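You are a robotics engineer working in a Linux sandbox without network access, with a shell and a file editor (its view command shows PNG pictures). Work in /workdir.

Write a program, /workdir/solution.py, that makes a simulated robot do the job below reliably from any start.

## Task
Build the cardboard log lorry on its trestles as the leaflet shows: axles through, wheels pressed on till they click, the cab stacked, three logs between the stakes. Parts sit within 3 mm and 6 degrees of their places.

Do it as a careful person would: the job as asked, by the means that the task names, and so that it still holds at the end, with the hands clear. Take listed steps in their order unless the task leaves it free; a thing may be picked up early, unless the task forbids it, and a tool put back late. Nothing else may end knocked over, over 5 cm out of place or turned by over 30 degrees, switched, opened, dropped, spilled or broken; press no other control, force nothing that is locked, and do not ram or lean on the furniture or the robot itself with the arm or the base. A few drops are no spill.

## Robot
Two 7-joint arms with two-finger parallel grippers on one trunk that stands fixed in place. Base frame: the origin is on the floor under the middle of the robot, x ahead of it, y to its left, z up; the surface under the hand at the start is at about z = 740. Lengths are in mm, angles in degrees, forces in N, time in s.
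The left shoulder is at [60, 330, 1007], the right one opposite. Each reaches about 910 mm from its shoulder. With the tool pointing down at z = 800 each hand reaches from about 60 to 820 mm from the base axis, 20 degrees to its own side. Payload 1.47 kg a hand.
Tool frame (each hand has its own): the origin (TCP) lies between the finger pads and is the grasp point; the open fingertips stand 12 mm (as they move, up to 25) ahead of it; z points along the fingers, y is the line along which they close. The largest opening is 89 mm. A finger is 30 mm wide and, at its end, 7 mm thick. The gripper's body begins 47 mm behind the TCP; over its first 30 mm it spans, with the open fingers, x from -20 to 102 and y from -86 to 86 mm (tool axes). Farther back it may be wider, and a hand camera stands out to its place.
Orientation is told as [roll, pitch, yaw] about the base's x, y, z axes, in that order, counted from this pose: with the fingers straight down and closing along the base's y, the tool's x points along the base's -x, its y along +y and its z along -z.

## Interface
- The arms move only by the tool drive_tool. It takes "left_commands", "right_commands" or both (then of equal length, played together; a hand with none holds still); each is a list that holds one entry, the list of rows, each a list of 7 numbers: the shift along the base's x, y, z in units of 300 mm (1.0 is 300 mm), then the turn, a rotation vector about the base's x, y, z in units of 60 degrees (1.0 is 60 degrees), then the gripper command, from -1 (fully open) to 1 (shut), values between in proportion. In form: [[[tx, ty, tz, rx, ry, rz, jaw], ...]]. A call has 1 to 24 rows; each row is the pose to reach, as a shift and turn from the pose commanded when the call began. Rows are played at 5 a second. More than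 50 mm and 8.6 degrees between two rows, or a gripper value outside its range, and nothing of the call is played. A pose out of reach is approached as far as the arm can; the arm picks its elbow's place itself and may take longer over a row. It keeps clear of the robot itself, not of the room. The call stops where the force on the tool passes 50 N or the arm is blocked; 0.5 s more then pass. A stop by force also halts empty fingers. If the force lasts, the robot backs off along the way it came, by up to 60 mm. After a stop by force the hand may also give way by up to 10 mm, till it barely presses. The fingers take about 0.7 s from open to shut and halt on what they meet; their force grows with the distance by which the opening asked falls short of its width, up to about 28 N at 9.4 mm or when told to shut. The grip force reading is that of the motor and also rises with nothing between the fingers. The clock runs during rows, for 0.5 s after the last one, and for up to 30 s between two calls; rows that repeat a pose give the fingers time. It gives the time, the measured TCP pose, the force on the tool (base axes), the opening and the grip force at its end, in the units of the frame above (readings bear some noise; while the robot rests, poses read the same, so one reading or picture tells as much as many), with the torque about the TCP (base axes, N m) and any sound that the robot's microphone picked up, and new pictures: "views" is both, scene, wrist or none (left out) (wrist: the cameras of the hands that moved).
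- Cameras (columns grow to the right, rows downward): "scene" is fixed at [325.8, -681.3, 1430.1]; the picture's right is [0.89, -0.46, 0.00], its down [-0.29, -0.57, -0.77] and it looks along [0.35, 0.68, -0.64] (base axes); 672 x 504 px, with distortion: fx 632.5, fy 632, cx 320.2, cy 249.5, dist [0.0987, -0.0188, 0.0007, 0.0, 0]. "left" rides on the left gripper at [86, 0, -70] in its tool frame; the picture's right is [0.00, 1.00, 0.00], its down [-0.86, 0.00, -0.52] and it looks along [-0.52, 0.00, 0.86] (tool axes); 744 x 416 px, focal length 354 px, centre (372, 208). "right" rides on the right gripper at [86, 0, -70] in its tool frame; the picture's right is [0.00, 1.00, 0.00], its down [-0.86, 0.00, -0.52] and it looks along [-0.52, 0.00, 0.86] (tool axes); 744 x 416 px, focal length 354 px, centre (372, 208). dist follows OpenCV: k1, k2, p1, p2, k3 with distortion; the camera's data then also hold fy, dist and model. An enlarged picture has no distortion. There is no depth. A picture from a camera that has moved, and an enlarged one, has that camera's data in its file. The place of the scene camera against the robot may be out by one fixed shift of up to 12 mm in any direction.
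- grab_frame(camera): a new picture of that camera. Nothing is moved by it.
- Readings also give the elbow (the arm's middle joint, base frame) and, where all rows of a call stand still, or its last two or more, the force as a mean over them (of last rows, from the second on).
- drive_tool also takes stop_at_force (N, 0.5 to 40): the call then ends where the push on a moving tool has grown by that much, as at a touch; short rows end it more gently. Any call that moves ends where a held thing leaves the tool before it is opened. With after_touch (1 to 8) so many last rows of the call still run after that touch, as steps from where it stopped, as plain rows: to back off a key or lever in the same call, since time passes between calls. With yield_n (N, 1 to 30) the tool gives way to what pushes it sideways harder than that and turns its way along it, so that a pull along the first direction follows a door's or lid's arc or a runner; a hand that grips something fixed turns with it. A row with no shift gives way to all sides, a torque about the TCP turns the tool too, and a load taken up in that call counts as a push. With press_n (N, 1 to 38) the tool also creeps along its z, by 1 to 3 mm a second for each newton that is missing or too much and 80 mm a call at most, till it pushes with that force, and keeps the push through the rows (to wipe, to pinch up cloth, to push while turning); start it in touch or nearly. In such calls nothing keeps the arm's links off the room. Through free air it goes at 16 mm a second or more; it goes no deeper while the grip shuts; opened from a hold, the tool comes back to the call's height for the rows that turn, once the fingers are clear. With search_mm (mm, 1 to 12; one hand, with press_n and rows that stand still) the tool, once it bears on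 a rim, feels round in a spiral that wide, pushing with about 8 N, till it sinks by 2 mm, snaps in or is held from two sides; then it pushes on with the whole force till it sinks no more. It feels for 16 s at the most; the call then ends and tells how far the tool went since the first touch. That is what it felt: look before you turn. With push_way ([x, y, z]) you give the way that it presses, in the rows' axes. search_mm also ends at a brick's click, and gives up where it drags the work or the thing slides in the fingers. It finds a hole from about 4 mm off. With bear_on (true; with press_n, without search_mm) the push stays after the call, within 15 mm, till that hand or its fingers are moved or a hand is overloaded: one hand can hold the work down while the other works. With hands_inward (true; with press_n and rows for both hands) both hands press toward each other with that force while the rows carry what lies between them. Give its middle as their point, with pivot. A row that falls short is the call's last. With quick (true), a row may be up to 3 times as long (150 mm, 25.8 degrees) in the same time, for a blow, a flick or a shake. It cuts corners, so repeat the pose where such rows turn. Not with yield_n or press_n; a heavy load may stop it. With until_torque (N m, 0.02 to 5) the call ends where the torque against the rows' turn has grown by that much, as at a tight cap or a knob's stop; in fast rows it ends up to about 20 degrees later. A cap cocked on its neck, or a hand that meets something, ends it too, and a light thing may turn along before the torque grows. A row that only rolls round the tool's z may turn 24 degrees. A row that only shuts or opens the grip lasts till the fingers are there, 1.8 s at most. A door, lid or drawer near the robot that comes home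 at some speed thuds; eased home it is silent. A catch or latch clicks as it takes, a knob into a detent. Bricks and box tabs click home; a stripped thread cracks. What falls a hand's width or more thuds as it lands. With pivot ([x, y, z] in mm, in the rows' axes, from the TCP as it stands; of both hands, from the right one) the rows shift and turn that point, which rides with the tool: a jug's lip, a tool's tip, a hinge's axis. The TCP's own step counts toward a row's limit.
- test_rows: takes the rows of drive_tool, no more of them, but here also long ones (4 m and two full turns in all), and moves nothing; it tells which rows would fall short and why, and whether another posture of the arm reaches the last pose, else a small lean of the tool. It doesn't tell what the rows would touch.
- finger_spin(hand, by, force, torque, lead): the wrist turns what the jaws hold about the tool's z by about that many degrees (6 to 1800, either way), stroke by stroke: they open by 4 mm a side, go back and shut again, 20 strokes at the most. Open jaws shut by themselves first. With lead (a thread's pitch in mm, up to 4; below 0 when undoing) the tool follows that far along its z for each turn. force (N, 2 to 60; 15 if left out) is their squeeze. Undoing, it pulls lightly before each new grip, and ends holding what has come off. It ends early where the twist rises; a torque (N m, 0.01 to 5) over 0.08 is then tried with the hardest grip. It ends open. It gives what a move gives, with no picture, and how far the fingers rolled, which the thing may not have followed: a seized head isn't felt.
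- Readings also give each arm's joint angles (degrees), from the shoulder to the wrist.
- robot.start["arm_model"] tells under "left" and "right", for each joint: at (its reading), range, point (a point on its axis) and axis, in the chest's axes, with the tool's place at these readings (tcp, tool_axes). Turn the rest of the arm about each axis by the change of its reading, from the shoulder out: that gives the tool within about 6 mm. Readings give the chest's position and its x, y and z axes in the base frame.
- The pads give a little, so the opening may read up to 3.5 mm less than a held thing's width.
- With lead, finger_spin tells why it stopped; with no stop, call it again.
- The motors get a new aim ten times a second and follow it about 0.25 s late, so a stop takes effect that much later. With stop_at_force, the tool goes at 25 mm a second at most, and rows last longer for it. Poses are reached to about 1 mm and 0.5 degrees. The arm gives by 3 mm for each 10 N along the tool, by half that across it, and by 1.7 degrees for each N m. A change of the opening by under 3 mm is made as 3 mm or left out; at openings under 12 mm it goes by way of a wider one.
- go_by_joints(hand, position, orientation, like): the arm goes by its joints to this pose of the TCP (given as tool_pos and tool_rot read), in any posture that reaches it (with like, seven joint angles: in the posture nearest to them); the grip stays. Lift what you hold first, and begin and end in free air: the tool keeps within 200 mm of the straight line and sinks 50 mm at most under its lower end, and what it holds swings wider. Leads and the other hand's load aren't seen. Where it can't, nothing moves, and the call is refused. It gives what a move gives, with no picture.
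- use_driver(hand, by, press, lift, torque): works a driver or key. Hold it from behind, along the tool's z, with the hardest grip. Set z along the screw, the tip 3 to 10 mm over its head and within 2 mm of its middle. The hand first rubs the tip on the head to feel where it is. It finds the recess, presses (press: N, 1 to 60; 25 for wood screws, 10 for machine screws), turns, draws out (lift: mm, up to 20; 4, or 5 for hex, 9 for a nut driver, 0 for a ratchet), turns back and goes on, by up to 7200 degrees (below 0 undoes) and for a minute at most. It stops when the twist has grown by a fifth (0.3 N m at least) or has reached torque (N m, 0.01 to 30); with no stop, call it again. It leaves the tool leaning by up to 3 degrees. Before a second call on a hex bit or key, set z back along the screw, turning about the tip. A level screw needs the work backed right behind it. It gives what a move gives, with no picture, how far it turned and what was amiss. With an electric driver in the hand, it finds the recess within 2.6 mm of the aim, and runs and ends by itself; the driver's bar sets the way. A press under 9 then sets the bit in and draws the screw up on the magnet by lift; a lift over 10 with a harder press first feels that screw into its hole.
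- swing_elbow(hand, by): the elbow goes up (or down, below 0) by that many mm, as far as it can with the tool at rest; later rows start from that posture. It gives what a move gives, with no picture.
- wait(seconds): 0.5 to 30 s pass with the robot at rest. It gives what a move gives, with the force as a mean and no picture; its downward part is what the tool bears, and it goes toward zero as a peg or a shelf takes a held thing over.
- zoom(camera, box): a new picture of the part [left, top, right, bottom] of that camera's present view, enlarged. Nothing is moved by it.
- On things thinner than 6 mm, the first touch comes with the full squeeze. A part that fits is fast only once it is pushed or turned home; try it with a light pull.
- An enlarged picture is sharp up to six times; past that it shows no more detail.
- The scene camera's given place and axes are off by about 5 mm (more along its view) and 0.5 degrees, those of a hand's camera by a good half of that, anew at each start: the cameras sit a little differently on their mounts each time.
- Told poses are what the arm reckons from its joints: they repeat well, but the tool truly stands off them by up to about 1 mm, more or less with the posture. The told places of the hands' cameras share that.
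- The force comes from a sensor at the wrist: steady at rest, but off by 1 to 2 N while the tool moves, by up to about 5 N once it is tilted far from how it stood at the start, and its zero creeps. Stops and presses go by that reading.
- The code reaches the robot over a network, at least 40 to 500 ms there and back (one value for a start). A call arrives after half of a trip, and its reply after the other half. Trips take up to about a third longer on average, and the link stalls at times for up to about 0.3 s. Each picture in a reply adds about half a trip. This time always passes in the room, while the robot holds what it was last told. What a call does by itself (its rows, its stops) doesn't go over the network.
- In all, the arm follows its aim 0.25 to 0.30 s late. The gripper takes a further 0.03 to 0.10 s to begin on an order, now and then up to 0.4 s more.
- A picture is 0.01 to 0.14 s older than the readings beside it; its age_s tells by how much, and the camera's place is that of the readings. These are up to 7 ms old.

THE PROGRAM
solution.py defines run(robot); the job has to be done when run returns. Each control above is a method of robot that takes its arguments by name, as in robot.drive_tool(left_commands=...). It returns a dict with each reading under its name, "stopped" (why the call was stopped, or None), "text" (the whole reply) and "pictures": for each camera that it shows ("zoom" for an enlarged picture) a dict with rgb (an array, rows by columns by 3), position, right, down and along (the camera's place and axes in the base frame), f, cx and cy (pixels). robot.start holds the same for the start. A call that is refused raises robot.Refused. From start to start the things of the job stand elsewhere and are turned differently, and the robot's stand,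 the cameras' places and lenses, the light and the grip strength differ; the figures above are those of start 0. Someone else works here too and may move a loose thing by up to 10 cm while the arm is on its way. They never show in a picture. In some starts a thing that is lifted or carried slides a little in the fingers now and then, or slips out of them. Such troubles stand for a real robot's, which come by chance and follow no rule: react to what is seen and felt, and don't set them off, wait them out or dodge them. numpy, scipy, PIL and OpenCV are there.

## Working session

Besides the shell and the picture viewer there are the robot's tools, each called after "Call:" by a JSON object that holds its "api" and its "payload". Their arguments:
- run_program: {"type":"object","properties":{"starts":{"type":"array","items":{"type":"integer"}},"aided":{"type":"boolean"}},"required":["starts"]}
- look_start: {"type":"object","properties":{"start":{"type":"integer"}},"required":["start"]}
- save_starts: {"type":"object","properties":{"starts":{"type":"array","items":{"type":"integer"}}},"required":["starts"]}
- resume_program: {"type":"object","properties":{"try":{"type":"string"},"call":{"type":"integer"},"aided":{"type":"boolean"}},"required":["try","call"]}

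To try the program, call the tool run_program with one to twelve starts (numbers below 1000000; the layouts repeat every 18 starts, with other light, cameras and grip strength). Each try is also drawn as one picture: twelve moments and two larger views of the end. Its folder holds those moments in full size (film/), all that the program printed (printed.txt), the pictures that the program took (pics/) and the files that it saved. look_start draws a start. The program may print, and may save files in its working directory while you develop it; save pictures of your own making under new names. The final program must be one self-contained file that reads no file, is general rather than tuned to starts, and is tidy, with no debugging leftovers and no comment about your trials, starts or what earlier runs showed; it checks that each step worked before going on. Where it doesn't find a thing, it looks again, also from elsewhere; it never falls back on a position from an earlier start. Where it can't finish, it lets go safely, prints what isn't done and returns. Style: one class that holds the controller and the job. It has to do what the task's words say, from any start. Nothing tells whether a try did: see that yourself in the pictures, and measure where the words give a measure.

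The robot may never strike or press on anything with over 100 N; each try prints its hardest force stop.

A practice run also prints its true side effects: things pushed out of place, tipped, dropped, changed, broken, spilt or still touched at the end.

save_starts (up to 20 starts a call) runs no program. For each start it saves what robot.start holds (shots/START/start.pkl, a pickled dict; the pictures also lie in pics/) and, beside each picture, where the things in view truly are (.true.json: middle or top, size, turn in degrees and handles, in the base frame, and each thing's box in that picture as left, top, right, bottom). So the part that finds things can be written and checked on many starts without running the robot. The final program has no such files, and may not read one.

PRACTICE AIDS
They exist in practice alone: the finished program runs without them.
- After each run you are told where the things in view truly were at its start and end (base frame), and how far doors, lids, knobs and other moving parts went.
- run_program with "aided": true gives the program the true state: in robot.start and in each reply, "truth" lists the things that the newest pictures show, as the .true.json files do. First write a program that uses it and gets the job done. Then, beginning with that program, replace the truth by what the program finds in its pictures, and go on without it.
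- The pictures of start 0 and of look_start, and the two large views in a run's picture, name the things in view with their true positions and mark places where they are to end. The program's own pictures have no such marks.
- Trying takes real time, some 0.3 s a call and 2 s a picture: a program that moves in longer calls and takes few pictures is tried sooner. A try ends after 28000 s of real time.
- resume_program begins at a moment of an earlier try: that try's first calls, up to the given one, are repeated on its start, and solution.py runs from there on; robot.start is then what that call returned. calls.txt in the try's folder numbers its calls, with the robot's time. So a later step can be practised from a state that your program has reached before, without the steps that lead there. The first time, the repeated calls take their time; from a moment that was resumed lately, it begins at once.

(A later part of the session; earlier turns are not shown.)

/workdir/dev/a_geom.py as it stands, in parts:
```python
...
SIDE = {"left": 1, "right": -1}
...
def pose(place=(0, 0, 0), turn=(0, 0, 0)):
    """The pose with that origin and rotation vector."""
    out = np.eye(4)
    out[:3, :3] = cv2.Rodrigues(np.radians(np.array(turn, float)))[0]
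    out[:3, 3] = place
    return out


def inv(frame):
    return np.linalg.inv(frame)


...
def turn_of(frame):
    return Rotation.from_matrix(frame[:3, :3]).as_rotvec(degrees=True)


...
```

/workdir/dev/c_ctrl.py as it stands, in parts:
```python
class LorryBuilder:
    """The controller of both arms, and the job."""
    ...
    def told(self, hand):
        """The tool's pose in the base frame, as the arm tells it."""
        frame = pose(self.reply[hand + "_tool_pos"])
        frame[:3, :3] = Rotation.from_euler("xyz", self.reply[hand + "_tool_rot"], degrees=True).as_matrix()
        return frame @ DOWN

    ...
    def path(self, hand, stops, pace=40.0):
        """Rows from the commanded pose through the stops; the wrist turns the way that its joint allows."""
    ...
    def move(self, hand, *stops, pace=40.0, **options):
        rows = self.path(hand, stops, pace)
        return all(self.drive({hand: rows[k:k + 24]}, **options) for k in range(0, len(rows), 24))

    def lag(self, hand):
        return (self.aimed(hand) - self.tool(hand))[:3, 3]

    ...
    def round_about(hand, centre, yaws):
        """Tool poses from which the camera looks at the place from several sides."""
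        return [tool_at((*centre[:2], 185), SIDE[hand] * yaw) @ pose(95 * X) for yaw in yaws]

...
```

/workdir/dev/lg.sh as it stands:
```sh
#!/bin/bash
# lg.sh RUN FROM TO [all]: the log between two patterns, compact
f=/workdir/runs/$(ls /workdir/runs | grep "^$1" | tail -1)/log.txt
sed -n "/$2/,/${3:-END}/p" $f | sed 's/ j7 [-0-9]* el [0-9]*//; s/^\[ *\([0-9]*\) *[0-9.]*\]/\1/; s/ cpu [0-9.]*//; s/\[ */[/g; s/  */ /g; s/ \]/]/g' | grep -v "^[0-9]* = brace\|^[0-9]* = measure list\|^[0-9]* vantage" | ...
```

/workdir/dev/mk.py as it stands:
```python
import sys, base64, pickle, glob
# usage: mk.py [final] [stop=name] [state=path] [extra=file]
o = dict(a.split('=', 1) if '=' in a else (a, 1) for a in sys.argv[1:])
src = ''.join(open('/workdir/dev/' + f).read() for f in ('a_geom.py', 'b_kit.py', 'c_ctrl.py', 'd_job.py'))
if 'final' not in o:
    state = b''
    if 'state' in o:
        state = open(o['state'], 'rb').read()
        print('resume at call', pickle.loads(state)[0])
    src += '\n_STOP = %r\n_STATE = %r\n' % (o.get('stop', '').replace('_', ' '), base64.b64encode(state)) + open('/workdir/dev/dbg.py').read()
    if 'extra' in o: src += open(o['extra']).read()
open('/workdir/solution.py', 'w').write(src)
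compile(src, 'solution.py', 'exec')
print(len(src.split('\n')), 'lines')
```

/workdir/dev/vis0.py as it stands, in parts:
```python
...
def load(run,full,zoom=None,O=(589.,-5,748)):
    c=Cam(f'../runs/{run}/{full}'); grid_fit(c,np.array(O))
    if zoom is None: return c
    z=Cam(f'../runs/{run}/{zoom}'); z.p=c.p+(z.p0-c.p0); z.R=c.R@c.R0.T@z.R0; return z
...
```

```bash
cd /workdir/dev && W=150 ./lg.sh 016_start21 "INSTALL rear wheel" "search wheel" | grep -a "stopped\|pick wheel\|fit#" | cut -c1-130 | head -20; ls ../runs/016_start19/pics | sed -n '30,60p' | tr '\n' ' '; ls ../runs/016_start19/film; sed -n '135,141p' ../runs/016_start19/calls.txt | cut -c1-200
```

```text
161 pick wheel[94.8 -158.8 22.] plan(right 18.3 w43 room 4.5 pick y-91 l44 put y-90 l45)
164 fit#19 wheel at [95.33 -159.27 22.06] d [0.5 -0.47 0.06] r [0.03 0. 0.68] q 0.71 n 30
170 >R9 [87.85 -85.76 55.47] y-90 l45 err [0.53 0.42 19.12] F [0.7 0.2 0.9] w 43.2 g 26.0 4.0 stopped in row 7 (right hand): the f
175 pick wheel[94.8 -159. 22.1] plan(right 18.1 w43 room 4.6 pick y-91 l44 put y-90 l45)
178 fit#20 wheel at [94.46 -158.74 21.83] d [-0.33 0.27 -0.27] r [0.13 0. 1.11] q 0.76 n 32
184 >R8 [86.4 -85.4 55.02] y-90 l45 err [-0.58 0.06 19.44] F [0.2 0.3 0.8] w 43.2 g 25.8 4.0 stopped in row 6 (right hand): the fo
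189 pick wheel[95.3 -158.9 22.1] plan(right 18.2 w43 room 4.3 pick y-91 l44 put y-90 l45)
192 fit#21 wheel at [95.43 -158.88 21.92] d [0.12 0.07 -0.2] r [-0.07 0. 0.14] q 0.60 n 25
198 >R8 [87.15 -85.71 55.35] y-90 l45 err [0.09 0.06 19.12] F [0.6 0.6 0.6] w 43.2 g 25.7 4.0 stopped in row 6 (right hand): the f
203 pick wheel[95.3 -159. 22.7] plan(right 18.1 w43 room 4.9 pick y-91 l44 put y-90 l45)
206 fit#22 wheel at [95.72 -158.79 22.43] d [0.45 0.24 -0.23] r [-0.03 0. -0.19] q 0.57 n 24
212 >R8 [88.61 -86.28 56.58] y-90 l45 err [1.27 -0.71 19.89] F [0.6 0.6 0.9] w 43.2 g 25.7 4.0 stopped in row 6 (right hand): the 
215 >R10 [94.53 -176.89 42.8] y-91 l44 err [-0.68 0.09 6.14] F [0.9 0.4 0.3] w 43.2 g 25.9 4.0 stopped in row 10 (right hand): the
217 pick wheel[94.2 -158.7 28.5] plan(right 17.6 w43 room 10.1 pick y-91 l44 put y-90 l45)
220 fit#23 wheel at [93.65 -158.16 28.43] d [-0.52 0.53 -0.03] r [0.15 -0. 0.19] q 0.45 n 19
038_right.png 039_zoom.json 039_zoom.png 055_left.json 055_left.png 056_right.json 056_right.png 057_zoom.json 057_zoom.png 058_zoom.json 058_zoom.png 060_left.json 060_left.png 061_zoom.json 061_zoom.png 074_left.json 074_left.png 075_right.json 075_right.png 076_zoom.json 076_zoom.png 091_left.json 091_left.png 092_right.json 092_right.png 093_zoom.json 093_zoom.png 094_zoom.json 094_zoom.png 098_right.json 098_right.png 00_0s.png
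01_21s.png
02_66s.png
03_89s.png
04_110s.png
05_134s.png
06_167s.png
07_197s.png
08_231s.png
09_300s.png
10_353s.png
11_406s.png
135 213.0 s drive_tool
136 214.8 s drive_tool
137 216.9 s drive_tool
138 218.2 s drive_tool
139 219.5 s drive_tool
140 222.2 s drive_tool
141 223.5 s drive_tool
```

View /workdir/runs/016_start19/film.png

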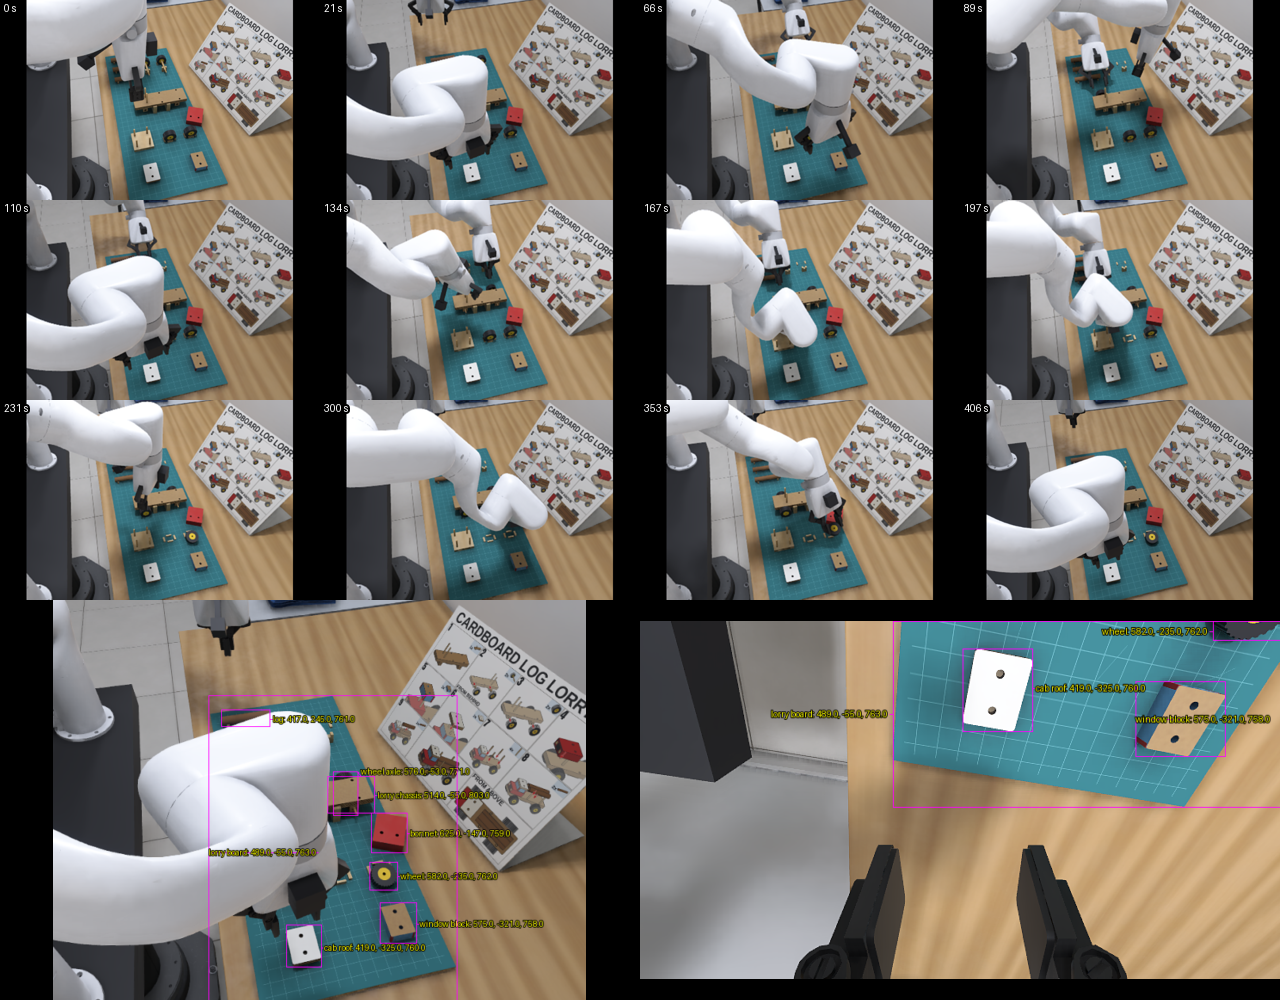

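```bash
cd /workdir/dev && grep -a "^\[ 17[0-9] \|^\[ 18[0-2] " ../runs/016_start22/log.txt | grep -a ">" | cut -c1-260 | sed 's/  */ /g'; W=150 ./lg.sh 016_start33 "INSTALL bonnet" "= search" | cut -c1-330; grep -a "thud" ../runs/016_start33/log.txt | cut -c150-500
```

```text
[ 171 285.5] >L8 [-89.82 311.62 199.76] y80 l0 err [ 0.18 1.62 -0.24] F [ 0.2 -0.2 -0.4] w 0.0 g 19.7 j7 -93 el 1302 
[ 172 288.3] >R9 [ 8.12 17.33 184.7 ] y-35 l0 err [-0.96 -0.59 -0.3 ] F [-0.4 -0.3 -0.2] w 88.8 g 0.1 j7 -111 el 1216 
[ 174 290.9] >R10 [ 72.66 37.06 184.51] y-80 l0 err [-46.73 -15.64 -0.49] F [-0.2 0. 0.3] w 88.8 g 0.0 j7 -70 el 1082 
[ 175 291.9] >R5 [ 72.96 37.16 184.41] y-81 l0 err [-46.43 -15.54 -0.59] F [-0.4 -0.5 -0.1] w 88.8 g 0.1 j7 -69 el 1084 
[ 176 292.8] >R4 [ 73.16 37.16 183.41] y-82 l0 err [-46.23 -15.54 -1.59] F [-0.6 0.1 -0.2] w 88.8 g 0.0 j7 -68 el 1083 
[ 178 294.3] >R17 [ 72.13 35.93 188.56] y-82 l0 err [-109.4 80.78 3.56] F [ 0.1 -0.1 -0.1] w 88.8 g 0.0 j7 -68 el 1087 
[ 179 295.4] >R17 [ 70.63 35.63 193.06] y-82 l0 err [-110.9 80.48 8.06] F [-0.4 0.1 -0. ] w 88.8 g 0.1 j7 -68 el 1089 
[ 180 296.5] >R17 [ 69.63 35.03 203.46] y-82 l1 err [-111.91 79.88 18.46] F [-0.2 -0.4 -0.1] w 88.8 g 0.1 j7 -68 el 1082 
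[ 182 302.5] >R24 [ 103.31 -130.34 184.32] y100 l0 err [-0.08 -0.21 -0.68] F [-0.6 -0.2 0.1] w 88.8 g 0.0 j7 89 el 1185 
169 ==== INSTALL bonnet
169 pick bonnet[60.9 -278. -0.1] plan(right 2.3 w68 room 13.6 pick y142 l0 put y-90 l0)
172 fit#23 bonnet at [60.9 -278.61 -0.06] d [0.03 -0.61 0.07] r [0.28 0.19 -0.1] q 1.00 n 152
176 = pick True
176 insert right bonnet
176 park left
178 >R22 [29.25 -171.77 157.44] y-172 l0 err [69.4 -171.51 20.17] F [0.1 -0.3 0.1] w 61.5 g 0.0 stopped in row 10 (right hand): the held thing left th
178 = insert False
178 put_back right
178 lose right
178 let_go right loose
179 forget bonnet[31.3 -184.2 127.5]
180 search bonnet [29.25 -171.77 157.44]
180 look_round right [29.25 -171.77]
180 park left
184 >R11 [60.59 -84.84 184.17] y-110 l0 err [-1.15 -2.34 -0.83] F [0. -0. -0.3] w 88.8 g 0.0 
186 >R10 [59.89 -84.29 184.7] y-110 l0 err [-64. 95.76 -0.3] F [-0. -0. -0.1] w 88.8 g 0.0 
187 >R10 [64.91 -95.29 184.3] y-118 l0 err [-58.98 84.77 -0.7] F [0.1 -0.3 0.2] w 88.8 g 0.1 
188 >R9 [72.23 -110.17 182.91] y-129 l0 err [-51.66 69.88 -2.09] F [-0.5 -0.3 -0.1] w 88.8 g 0.1 
191 = look_round list4
191 find bonnet 2.3s [([37.1, -205.0, 2.8], -89.0, 7.0)]
191 = search None
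10 (right hand): the held thing left the tool; the commanded pose is now the measured one heard: thud stopped in row 10 (right hand): the held thing left the tool; the commanded pose is now the measured one
```

```bash
cd /workdir/dev && W=140 ./lg.sh 016_start33 "INSTALL stake 4" "= search"; W=140 ./lg.sh 016_start33 "INSTALL log 1" "INSTALL log 2" | grep -a "fit#\|sits\|slide_in\|offset\|stopped"
```

```text
339 ==== INSTALL stake 4
339 pick stake[-52. -125. 25.2] plan(right 11.3 w6 room 8.9 pick y120 l45 put y90 l45)
340 >R4 [-39.07 -149.54 92.29] y120 l45 err [-0.31 -1.73 1.02] F [-0.1 -0.1 -0.3] w 30.0 g 0.0 
342 fit#54 stake at [-51.62 -126.32 24.88] d [0.41 -1.28 -0.37] r [0.02 -0.03 0.] q 0.76 n 44
345 lose right
345 let_go right loose
346 forget stake[-51.4 -125.7 24.9]
347 = pick False
347 search stake [-52.03 -125.04 25.24]
347 look_round right [-52.03 -125.04]
347 park left
357 = look_round list4
357 find stake 1.2s [([-52.7, -123.9, 25.1], 0.1, 85.8)]
357 pick stake[-52.7 -123.9 25.1] plan(right 11.1 w6 room 10.0 pick y110 l40 put y90 l45)
360 fit#55 stake at [-52.88 -123.41 25.2] d [-0.17 0.48 0.06] r [0. 0.02 -0.06] q 0.72 n 42
364 = pick True
364 insert right stake 4
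365 >R8 [97.83 -48.28 105.06] y90 l45 err [0.62 1.55 -0.69] F [0.1 -0.3 -0.3] w 6.1 g 25.8 
365 = vantage [-79.8 21.9 206.3]
366 measure right
370 fit#56 stake at [97.41 -22.86 81.33] d [-0.85 0.38 -0.54] r [0.06 2.8 -0.3] q 0.76 n 76
370 fit#57 chassis at [24.95 0.37 -0.05] d [-0.07 -0.08 0.08] r [0.12 0.04 -0.08] q 0.90 n 281
370 slide_in right [97.6 -48.9 83.5] [-0. -0. 1.] 10.50
375 = slide_in True
375 let_go right fitted
377 = insert True
377 check right stake 4
379 fit#58 chassis at [25.09 0.32 -0.1] d [0.13 -0.05 -0.05] r [0.04 -0.06 -0.01] q 0.92 n 258
381 fit#59 stake at [97.04 -22.67 58.08] d [-0.12 0.61 0.39] r [-0.34 0.06 -0.] q 0.94 n 81
381 offset stake [-0.12 0.39 -0.61] 0.74 mm 0.3 deg
381 = check True
381 ==== INSTALL log 1
381 pick log[-72.1 170. 12.9] plan(left 3.7 w20 room 9.2 pick y180 l0 put y-180 l10)
384 fit#60 log at [-72.07 169.99 12.94] d [-0.01 -0.02 -0.] r [-0. -0.18 -0.04] q 0.97 n 64
388 = pick True
388 insert left log 1
388 park right
391 = vantage [64.6 -195.5 233.5]
393 measure left
396 fit#61 log at [63.33 -9.57 105.58] d [-2.13 0.27 -0.18] r [-0.05 -0.22 -0.2] q 0.87 n 97
396 fit#62 chassis at [25.12 0.42 -0.19] d [0.03 0.1 -0.08] r [0.05 -0.03 0.15] q 0.82 n 211
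396 slide_in left [63.2 -5.9 76.5] [-0. -0. 1.] 37.50
401 = slide_in True
401 sits_firm left
401 measure left
405 fit#63 log at [64.48 -12.92 40.73] d [-2.01 0.28 -1.69] r [-0.18 0.15 -0.25] q 0.30 n 17
405 fit#64 chassis at [25.24 0.38 -0.24] d [0.13 -0.04 -0.05] r [-0.01 -0.13 -0.04] q 0.76 n 153
405 = sits_firm False
408 >L4 [54.85 -11.01 141.06] y1 l16 err [1.12 -0.43 1.41] F [-0. -0. 0.1] w 19.1 g 10.2 
408 = vantage [64.6 -195.4 233.5]
409 measure left
412 fit#65 log at [60.88 -10.95 120.48] d [0.55 -0.23 -0.43] r [0.08 -0.21 0.18] q 0.94 n 103
412 fit#66 chassis at [25.25 0.45 -0.33] d [0.01 0.06 -0.09] r [0. 0.08 0.09] q 0.74 n 178
413 >L24 [60.57 -6.13 159.85] y166 l9 err [-1.44 0.34 -1.29] F [-0.4 -0.1 -0.] w 19.1 g 10.4 
414 slide_in left [62.7 -5.8 76.2] [-0. -0. 1.] 37.50
419 = slide_in True
419 sits_firm left
419 measure left
422 fit#67 log at [62.55 -9.88 55.16] d [-0.59 0.03 -2.11] r [-0.01 -0.07 0.06] q 0.78 n 80
422 fit#68 chassis at [25.27 0.4 -0.31] d [0.02 -0.04 0.02] r [-0.05 -0.11 -0.13] q 0.76 n 155
422 = sits_firm True
422 let_go left fitted
424 = insert True
424 check left log 1
426 fit#69 chassis at [25.23 0.32 -0.2] d [-0.04 -0.09 0.11] r [0.02 0.05 0.06] q 0.78 n 147
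427 fit#70 log at [62.59 -11.31 55.] d [-0.51 -1.39 0.3] r [-0. 0.18 -0.23] q 0.82 n 99
427 offset log [-1.39 0.52 0.31] 1.51 mm 0.3 deg
427 = check True
427 ==== INSTALL log 2
427 pick log[-72. 235. 13.] plan(left 3.3 w20 room 9.2 pick y180 l0 put y-180 l10)
428 >L10 [-73.24 236.15 75.86] y180 l0 err [-1.17 1.11 -1.14] F [0.1 0.7 0.3] w 44.1 g 0.0 
429 fit#71 log at [-72.01 235.03 13.02] d [-0.01 -0.01 0.03] r [-0. -0.07 0.] q 0.98 n 65
433 = pick True
433 insert left log 2
434 = vantage [64.3 -104.2 196.1]
435 measure left
437 locate right True [-1.1 0.99 -0.91] [0.13 0.07 0.05]
438 fit#72 log at [62.85 8.89 105.64] d [-0.08 0.73 0.42] r [-0.23 -0.22 -0.06] q 0.91 n 107
438 fit#73 chassis at [25.13 0.51 -0.19] d [-0.1 0.19 0.] r [0.12 0.13 0.03] q 0.91 n 187
438 slide_in left [63.1 24.7 77.1] [-0. -0. 1.] 32.00
443 = slide_in True
443 sits_firm left
443 measure left
445 locate right True [1.14 -1.17 0.57] [-0.09 -0.05 -0.05]
446 fit#74 log at [63.23 9.19 58.54] d [-0.18 -0.35 -1.47] r [0.12 0.59 0.26] q 0.55 n 36
446 fit#75 chassis at [25.12 0.55 -0.32] d [-0.01 0.04 -0.13] r [-0.03 -0. -0.04] q 0.79 n 128
446 = sits_firm True
446 let_go left fitted
448 = insert True
448 check left log 2
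450 fit#76 chassis at [25.12 0.59 -0.23] d [0. 0.04 0.09] r [0.09 0.02 0.04] q 0.87 n 151
452 fit#77 log at [63.11 8.83 55.12] d [0.15 -1.98 0.42] r [-0. 0.1 -0.04] q 0.91 n 60
452 offset log [-1.98 -0.13 0.43] 2.03 mm 0.1 deg
452 = check True
452 ==== INSTALL log 3
452 pick log[-72.1 300. 13.] plan(left 2.1 w20 room 9.2 pick y180 l0 put y-179 l10)
454 fit#78 log at [-72.07 300.06 13.01] d [0.05 0.03 0.04] r [-0. -0.09 0.03] q 0.98 n 65
458 = pick True
458 insert left log 3
459 = vantage [64.6 -185.2 233.5]
460 measure left
463 fit#79 log at [63.01 -0.48 105.74] d [-2.32 -0.47 -0.29] r [0.21 -0.13 -0.18] q 0.85 n 94
463 fit#80 chassis at [25.15 0.45 -0.19] d [0.03 -0.14 0.04] r [-0.01 -0.11 -0.02] q 0.82 n 154
463 slide_in left [63.4 4.1 94.8] [-0. -0.01 1.] 18.90
468 = slide_in True
468 sits_firm left
468 measure left
471 fit#81 log at [63.38 -0. 69.86] d [-0.09 0.14 -2.45] r [-0.07 0.41 0.22] q 0.46 n 43
471 fit#82 chassis at [25.2 0.48 -0.11] d [0.04 0.03 0.08] r [-0.01 0.02 -0.06] q 0.79 n 131
471 = sits_firm False
472 = vantage [64.5 -185.3 233.6]
473 measure left
476 fit#83 log at [63.09 0.77 105.37] d [-0.15 -0.15 0.41] r [0.1 -0.4 -0.14] q 0.86 n 95
476 fit#84 chassis at [25.23 0.45 -0.16] d [0.04 -0.03 -0.05] r [0.05 -0.05 0.09] q 0.83 n 156
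476 slide_in left [63.4 4. 94.8] [-0. -0.01 1.] 18.90
481 = slide_in True
481 sits_firm left
481 measure left
484 fit#85 log at [62.76 0.63 74.11] d [0.11 0.09 -2.41] r [-0.03 -0.01 -0.1] q 0.84 n 87
484 fit#86 chassis at [25.27 0.42 -0.18] d [0.04 -0.04 -0.02] r [0.03 -0.04 0.01] q 0.84 n 139
484 = sits_firm True
484 let_go left fitted
486 = insert True
486 check left log 3
488 fit#87 chassis at [25.26 0.49 -0.2] d [-0.02 0.07 -0.02] r [0.01 0.01 0.01] q 0.83 n 161
489 fit#88 log at [62.81 -1.35 72.13] d [-0.13 -1.55 0.26] r [-0. 0.25 -0.09] q 0.84 n 106
489 offset log [-1.54 0.15 0.28] 1.57 mm 0.3 deg
489 = check True
489 park left
490 park right
492 END
492 front axle [-37.15 39.14 23.43]
492 rear axle [86.85 41.73 23.94]
492 front wheel [-35.73 -39.12 22.62]
492 rear wheel [88.27 -37.71 21.92]
492 bonnet [-27.16 0.18 44.39]
492 window [-27.19 -1.32 66.72]
492 roof [-26.78 -1.05 86.77]
492 stake 1 [28.56 23.29 58.5]
492 stake 2 [97.14 24.98 60.19]
492 stake 3 [29.66 -24.6 58.78]
492 stake 4 [97.11 -22.53 58.09]
492 log 1 [62.61 -11.34 54.96]
492 log 2 [63.07 8.67 55.28]
492 log 3 [62.81 -1.35 72.13]
492 chassis [25.26 0.49 -0.2] [0.53 -0.25 0.56] world [639.46 45.22 747.92] [638.91 44.81 747.77]
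384 fit#60 log at [-72.07 169.99 12.94] d [-0.01 -0.02 -0.] r [-0. -0.18 -0.04] q 0.97 n 64
396 fit#61 log at [63.33 -9.57 105.58] d [-2.13 0.27 -0.18] r [-0.05 -0.22 -0.2] q 0.87 n 97
396 fit#62 chassis at [25.12 0.42 -0.19] d [0.03 0.1 -0.08] r [0.05 -0.03 0.15] q 0.82 n 211
396 slide_in left [63.2 -5.9 76.5] [-0. -0. 1.] 37.50
401 = slide_in True
401 sits_firm left
405 fit#63 log at [64.48 -12.92 40.73] d [-2.01 0.28 -1.69] r [-0.18 0.15 -0.25] q 0.30 n 17
405 fit#64 chassis at [25.24 0.38 -0.24] d [0.13 -0.04 -0.05] r [-0.01 -0.13 -0.04] q 0.76 n 153
405 = sits_firm False
412 fit#65 log at [60.88 -10.95 120.48] d [0.55 -0.23 -0.43] r [0.08 -0.21 0.18] q 0.94 n 103
412 fit#66 chassis at [25.25 0.45 -0.33] d [0.01 0.06 -0.09] r [0. 0.08 0.09] q 0.74 n 178
414 slide_in left [62.7 -5.8 76.2] [-0. -0. 1.] 37.50
419 = slide_in True
419 sits_firm left
422 fit#67 log at [62.55 -9.88 55.16] d [-0.59 0.03 -2.11] r [-0.01 -0.07 0.06] q 0.78 n 80
422 fit#68 chassis at [25.27 0.4 -0.31] d [0.02 -0.04 0.02] r [-0.05 -0.11 -0.13] q 0.76 n 155
422 = sits_firm True
426 fit#69 chassis at [25.23 0.32 -0.2] d [-0.04 -0.09 0.11] r [0.02 0.05 0.06] q 0.78 n 147
427 fit#70 log at [62.59 -11.31 55.] d [-0.51 -1.39 0.3] r [-0. 0.18 -0.23] q 0.82 n 99
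427 offset log [-1.39 0.52 0.31] 1.51 mm 0.3 deg
```

```bash
cd /workdir/dev && grep -a "^\[ 34[3-6] " ../runs/016_start33/log.txt | cut -c1-260 | sed 's/  */ /g'; cat > x4.py <<'EOF'
def _build(self):
    r = self.reply
    print(r['right_joint angles'], r['right_elbow'], r['left_tool_pos'])
    print([ (j['range']) for j in _M['right']['joints']] if False else '')
    self.world = {h: pose((589, -5, 748)) for h in SIDE}
    self.aim = {h: self.told(h) for h in SIDE}
    self.gap = {'left': 0, 'right': 89}
    goal = self.round_about('right', (86.89, -36.57), (110,))[0]
    rows = [self.world['right'] @ row for row in self.path('right', [goal])]
    start = self.aim['right']
    c = [[[*map(float, (row[:3, 3] - start[:3, 3]) / 300), *map(float, turn_of(row @ inv(start)) / 60), -1] for row in rows]]
    print(self.robot.test_rows(right_commands=c)['text'][:900])
    r = self.robot.swing_elbow(hand='right', by=200); print(r['text'][:200], r['right_joint angles'], r['right_elbow'])
    print(self.robot.test_rows(right_commands=c)['text'][:900])
    self.reply = r
    self.move('right', goal); r = self.reply
    print(r['right_joint angles'], r['right_elbow'], self.lag('right'))
LorryBuilder.build = _build
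EOF
python mk.py extra=x4.py; python - <<'EOF'
import pickle,glob
s=pickle.load(open(sorted(glob.glob('/workdir/shots/*/start.pkl'))[0],'rb'))
import json
print(json.dumps(s['arm_model']['right'])[:1500])
EOF
```

```text
[ 343 520.9] >R1 [ -39.06 -148.33 71.71] y120 l45 err [-0.7 0.77 -1.19] F [-0.1 -0.4 -0. ] w 14.7 g 0.1 j7 52 el 1174 
[ 344 522.6] >R5 [ -37.85 -149.6 49.21] y120 l45 err [-0.14 0.29 -0.87] F [ 0. -0.4 -0.2] w 14.7 g 0.0 j7 50 el 1164 4.0 
[ 345 523.7] >R1 [ -37.65 -149. 49.21] y120 l45 err [ 0.06 0.89 -0.87] F [-0.2 -0.4 -0.5] w 0.0 g 22.0 j7 50 el 1163 
[ 345 523.7] lose right
[ 345 523.7] let_go right loose
[ 346 524.8] >R1 [ -37.65 -149. 49.31] y120 l45 err [ 0.06 0.89 -0.77] F [-0.2 -0.5 -0.5] w 14.1 g 0.0 j7 50 el 1163 
[ 346 524.8] forget stake[ -51.4 -125.7 24.9]
1657 lines
{"at": [92.02, -41.21, -52.46, 110.76, -31.71, 96.22, -136.29], "range": [[-175.0, 175.0], [-116.0, 118.0], [-175.0, 175.0], [-3.0, 181.0], [-175.0, 175.0], [-95.0, 178.0], [-175.0, 175.0]], "point": [[60.0, -330.0, 0.0], [60.0, -330.0, 0.0], [66.8, -522.9, 220.4], [107.6, -497.4, 241.5], [376.4, -296.2, 344.3], [376.4, -296.2, 344.3], [431.3, -243.6, 247.3]], "axis": [[0.0, 0.0, 1.0], [-0.9994, -0.0352, 0.0], [0.0232, -0.6584, 0.7523], [-0.6299, 0.5747, 0.5224], [0.7177, 0.6879, 0.1087], [-0.692, 0.7219, -0.0001], [0.0003, 0.0001, -1.0]], "slides": [false, false, false, false, false, false, false], "tcp": [431.3, -243.5, 97.5], "tool_axes": [[-1.0, -0.0012, -0.0003], [-0.0012, 1.0, 0.0001], [0.0003, 0.0001, -1.0]]}
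```

Call:
{"api": "resume_program", "payload": {"try": "016_start22", "call": 174}}

```text
start 22: the program crashed; ended at 293 s after 4 calls; force stops 0; side effects: none; picture: runs/017_start22/film.png
truly, at the start (base frame, mm): wheel axle middle [609.0, 197.0, 770.0], turned -94.0 degrees; wheel axle middle [684.0, 197.0, 770.0], turned -94.0 degrees; bonnet middle [738.0, -233.0, 759.0], turned 109.0 degrees; window block middle [589.0, -275.0, 758.0], turned -90.0 degrees; cab roof middle [519.0, -275.0, 760.0], turned -90.0 degrees; stake middle [537.0, -130.0, 773.0], turned -90.0 degrees; stake middle [537.0, -174.0, 773.0], turned -90.0 degrees; stake middle [493.0, -130.0, 773.0], turned -90.0 degrees; stake middle [493.0, -174.0, 773.0], turned -90.0 degrees; log middle [517.0, 295.0, 761.0], turned -90.0 degrees; log middle [517.0, 230.0, 761.0], turned -90.0 degrees; log middle [517.0, 165.0, 761.0], turned -90.0 degrees; wheel middle [609.0, -164.0, 770.0], turned 150.0 degrees; wheel middle [684.0, -164.0, 770.0], turned 150.0 degrees; lorry chassis middle [614.0, -5.0, 803.0], turned -90.0 degrees; lorry board middle [589.0, -5.0, 763.0], turned -90.0 degrees
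truly, at the end (base frame, mm): wheel axle middle [675.0, -4.0, 771.0], turned 179.0 degrees; wheel axle middle [551.0, -4.0, 771.0], turned 0.0 degrees; bonnet middle [738.0, -233.0, 759.0], turned 109.0 degrees; window block middle [589.0, -275.0, 758.0], turned -90.0 degrees; cab roof middle [519.0, -275.0, 760.0], turned -90.0 degrees; stake middle [537.0, -130.0, 773.0], turned -90.0 degrees; stake middle [537.0, -174.0, 773.0], turned -90.0 degrees; stake middle [493.0, -130.0, 773.0], turned -90.0 degrees; stake middle [493.0, -174.0, 773.0], turned -90.0 degrees; log middle [517.0, 295.0, 761.0], turned -90.0 degrees; log middle [517.0, 230.0, 761.0], turned -90.0 degrees; log middle [517.0, 165.0, 761.0], turned -90.0 degrees; wheel middle [551.0, -43.0, 771.0], turned 0.0 degrees; wheel middle [675.0, -43.0, 771.0], turned 179.0 degrees; lorry chassis middle [613.0, -4.0, 803.0], turned -90.0 degrees; lorry board middle [589.0, -5.0, 763.0], turned -90.0 degrees
[31.6, 65.3, -3.2, 21.3, 3.1, 93.3, -69.7] [307.0, -180.8, 1082.2] [498.8, 306.0, 947.9]

right hand would fall short: row 1, 2, 3, 4, 5 (row 1: the arm is stretched; short by 10.0 mm and 5.0 degrees; no clear posture reaches the last pose from here; it does with the tool turned by [28.0, -10.0, 0.0] degrees about the base axes)
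t: 292.2
left_tool_pos: [498.8, 306.1, 947.9]
left_tool_rot: [0.2, -0.2, 80.0]
left_contact_force: [0.0, -0.1, -0.5]
left_ft_torque: [0.03, 0.0, -0.01]
left_grip_width: 0.0
left_grasp_force: 19.1
left [31.7, 63.5, -3.1, 24.7, 2.9, 91.7, -69.8] [304.0, -182.0, 1091.1]
right hand would fall short: row 1, 2, 3, 4, 5 (row 1: the arm is stretched; short by 9.0 mm and 5.0 degrees; no clear posture reaches the last pose from here; it does with the tool turned by [28.0, -10.0, 0.0] degrees about the base axes)
[31.4, 66.7, -2.8, 18.8, 2.7, 94.1, -68.5] [309.0, -180.9, 1074.8] [46.28 15.4   0.7 ]
Traceback (most recent call last):
  File "solution.py", line 1638, in run
    log('chassis', b.chassis.pose[:3, 3], turn_of(b.chassis.pose), 'world', b.world['left'][:3, 3], b.world['right'][:3, 3])
                   ^^^^^^^^^^^^^^
AttributeError: 'NoneType' object has no attribute 'pose'
```

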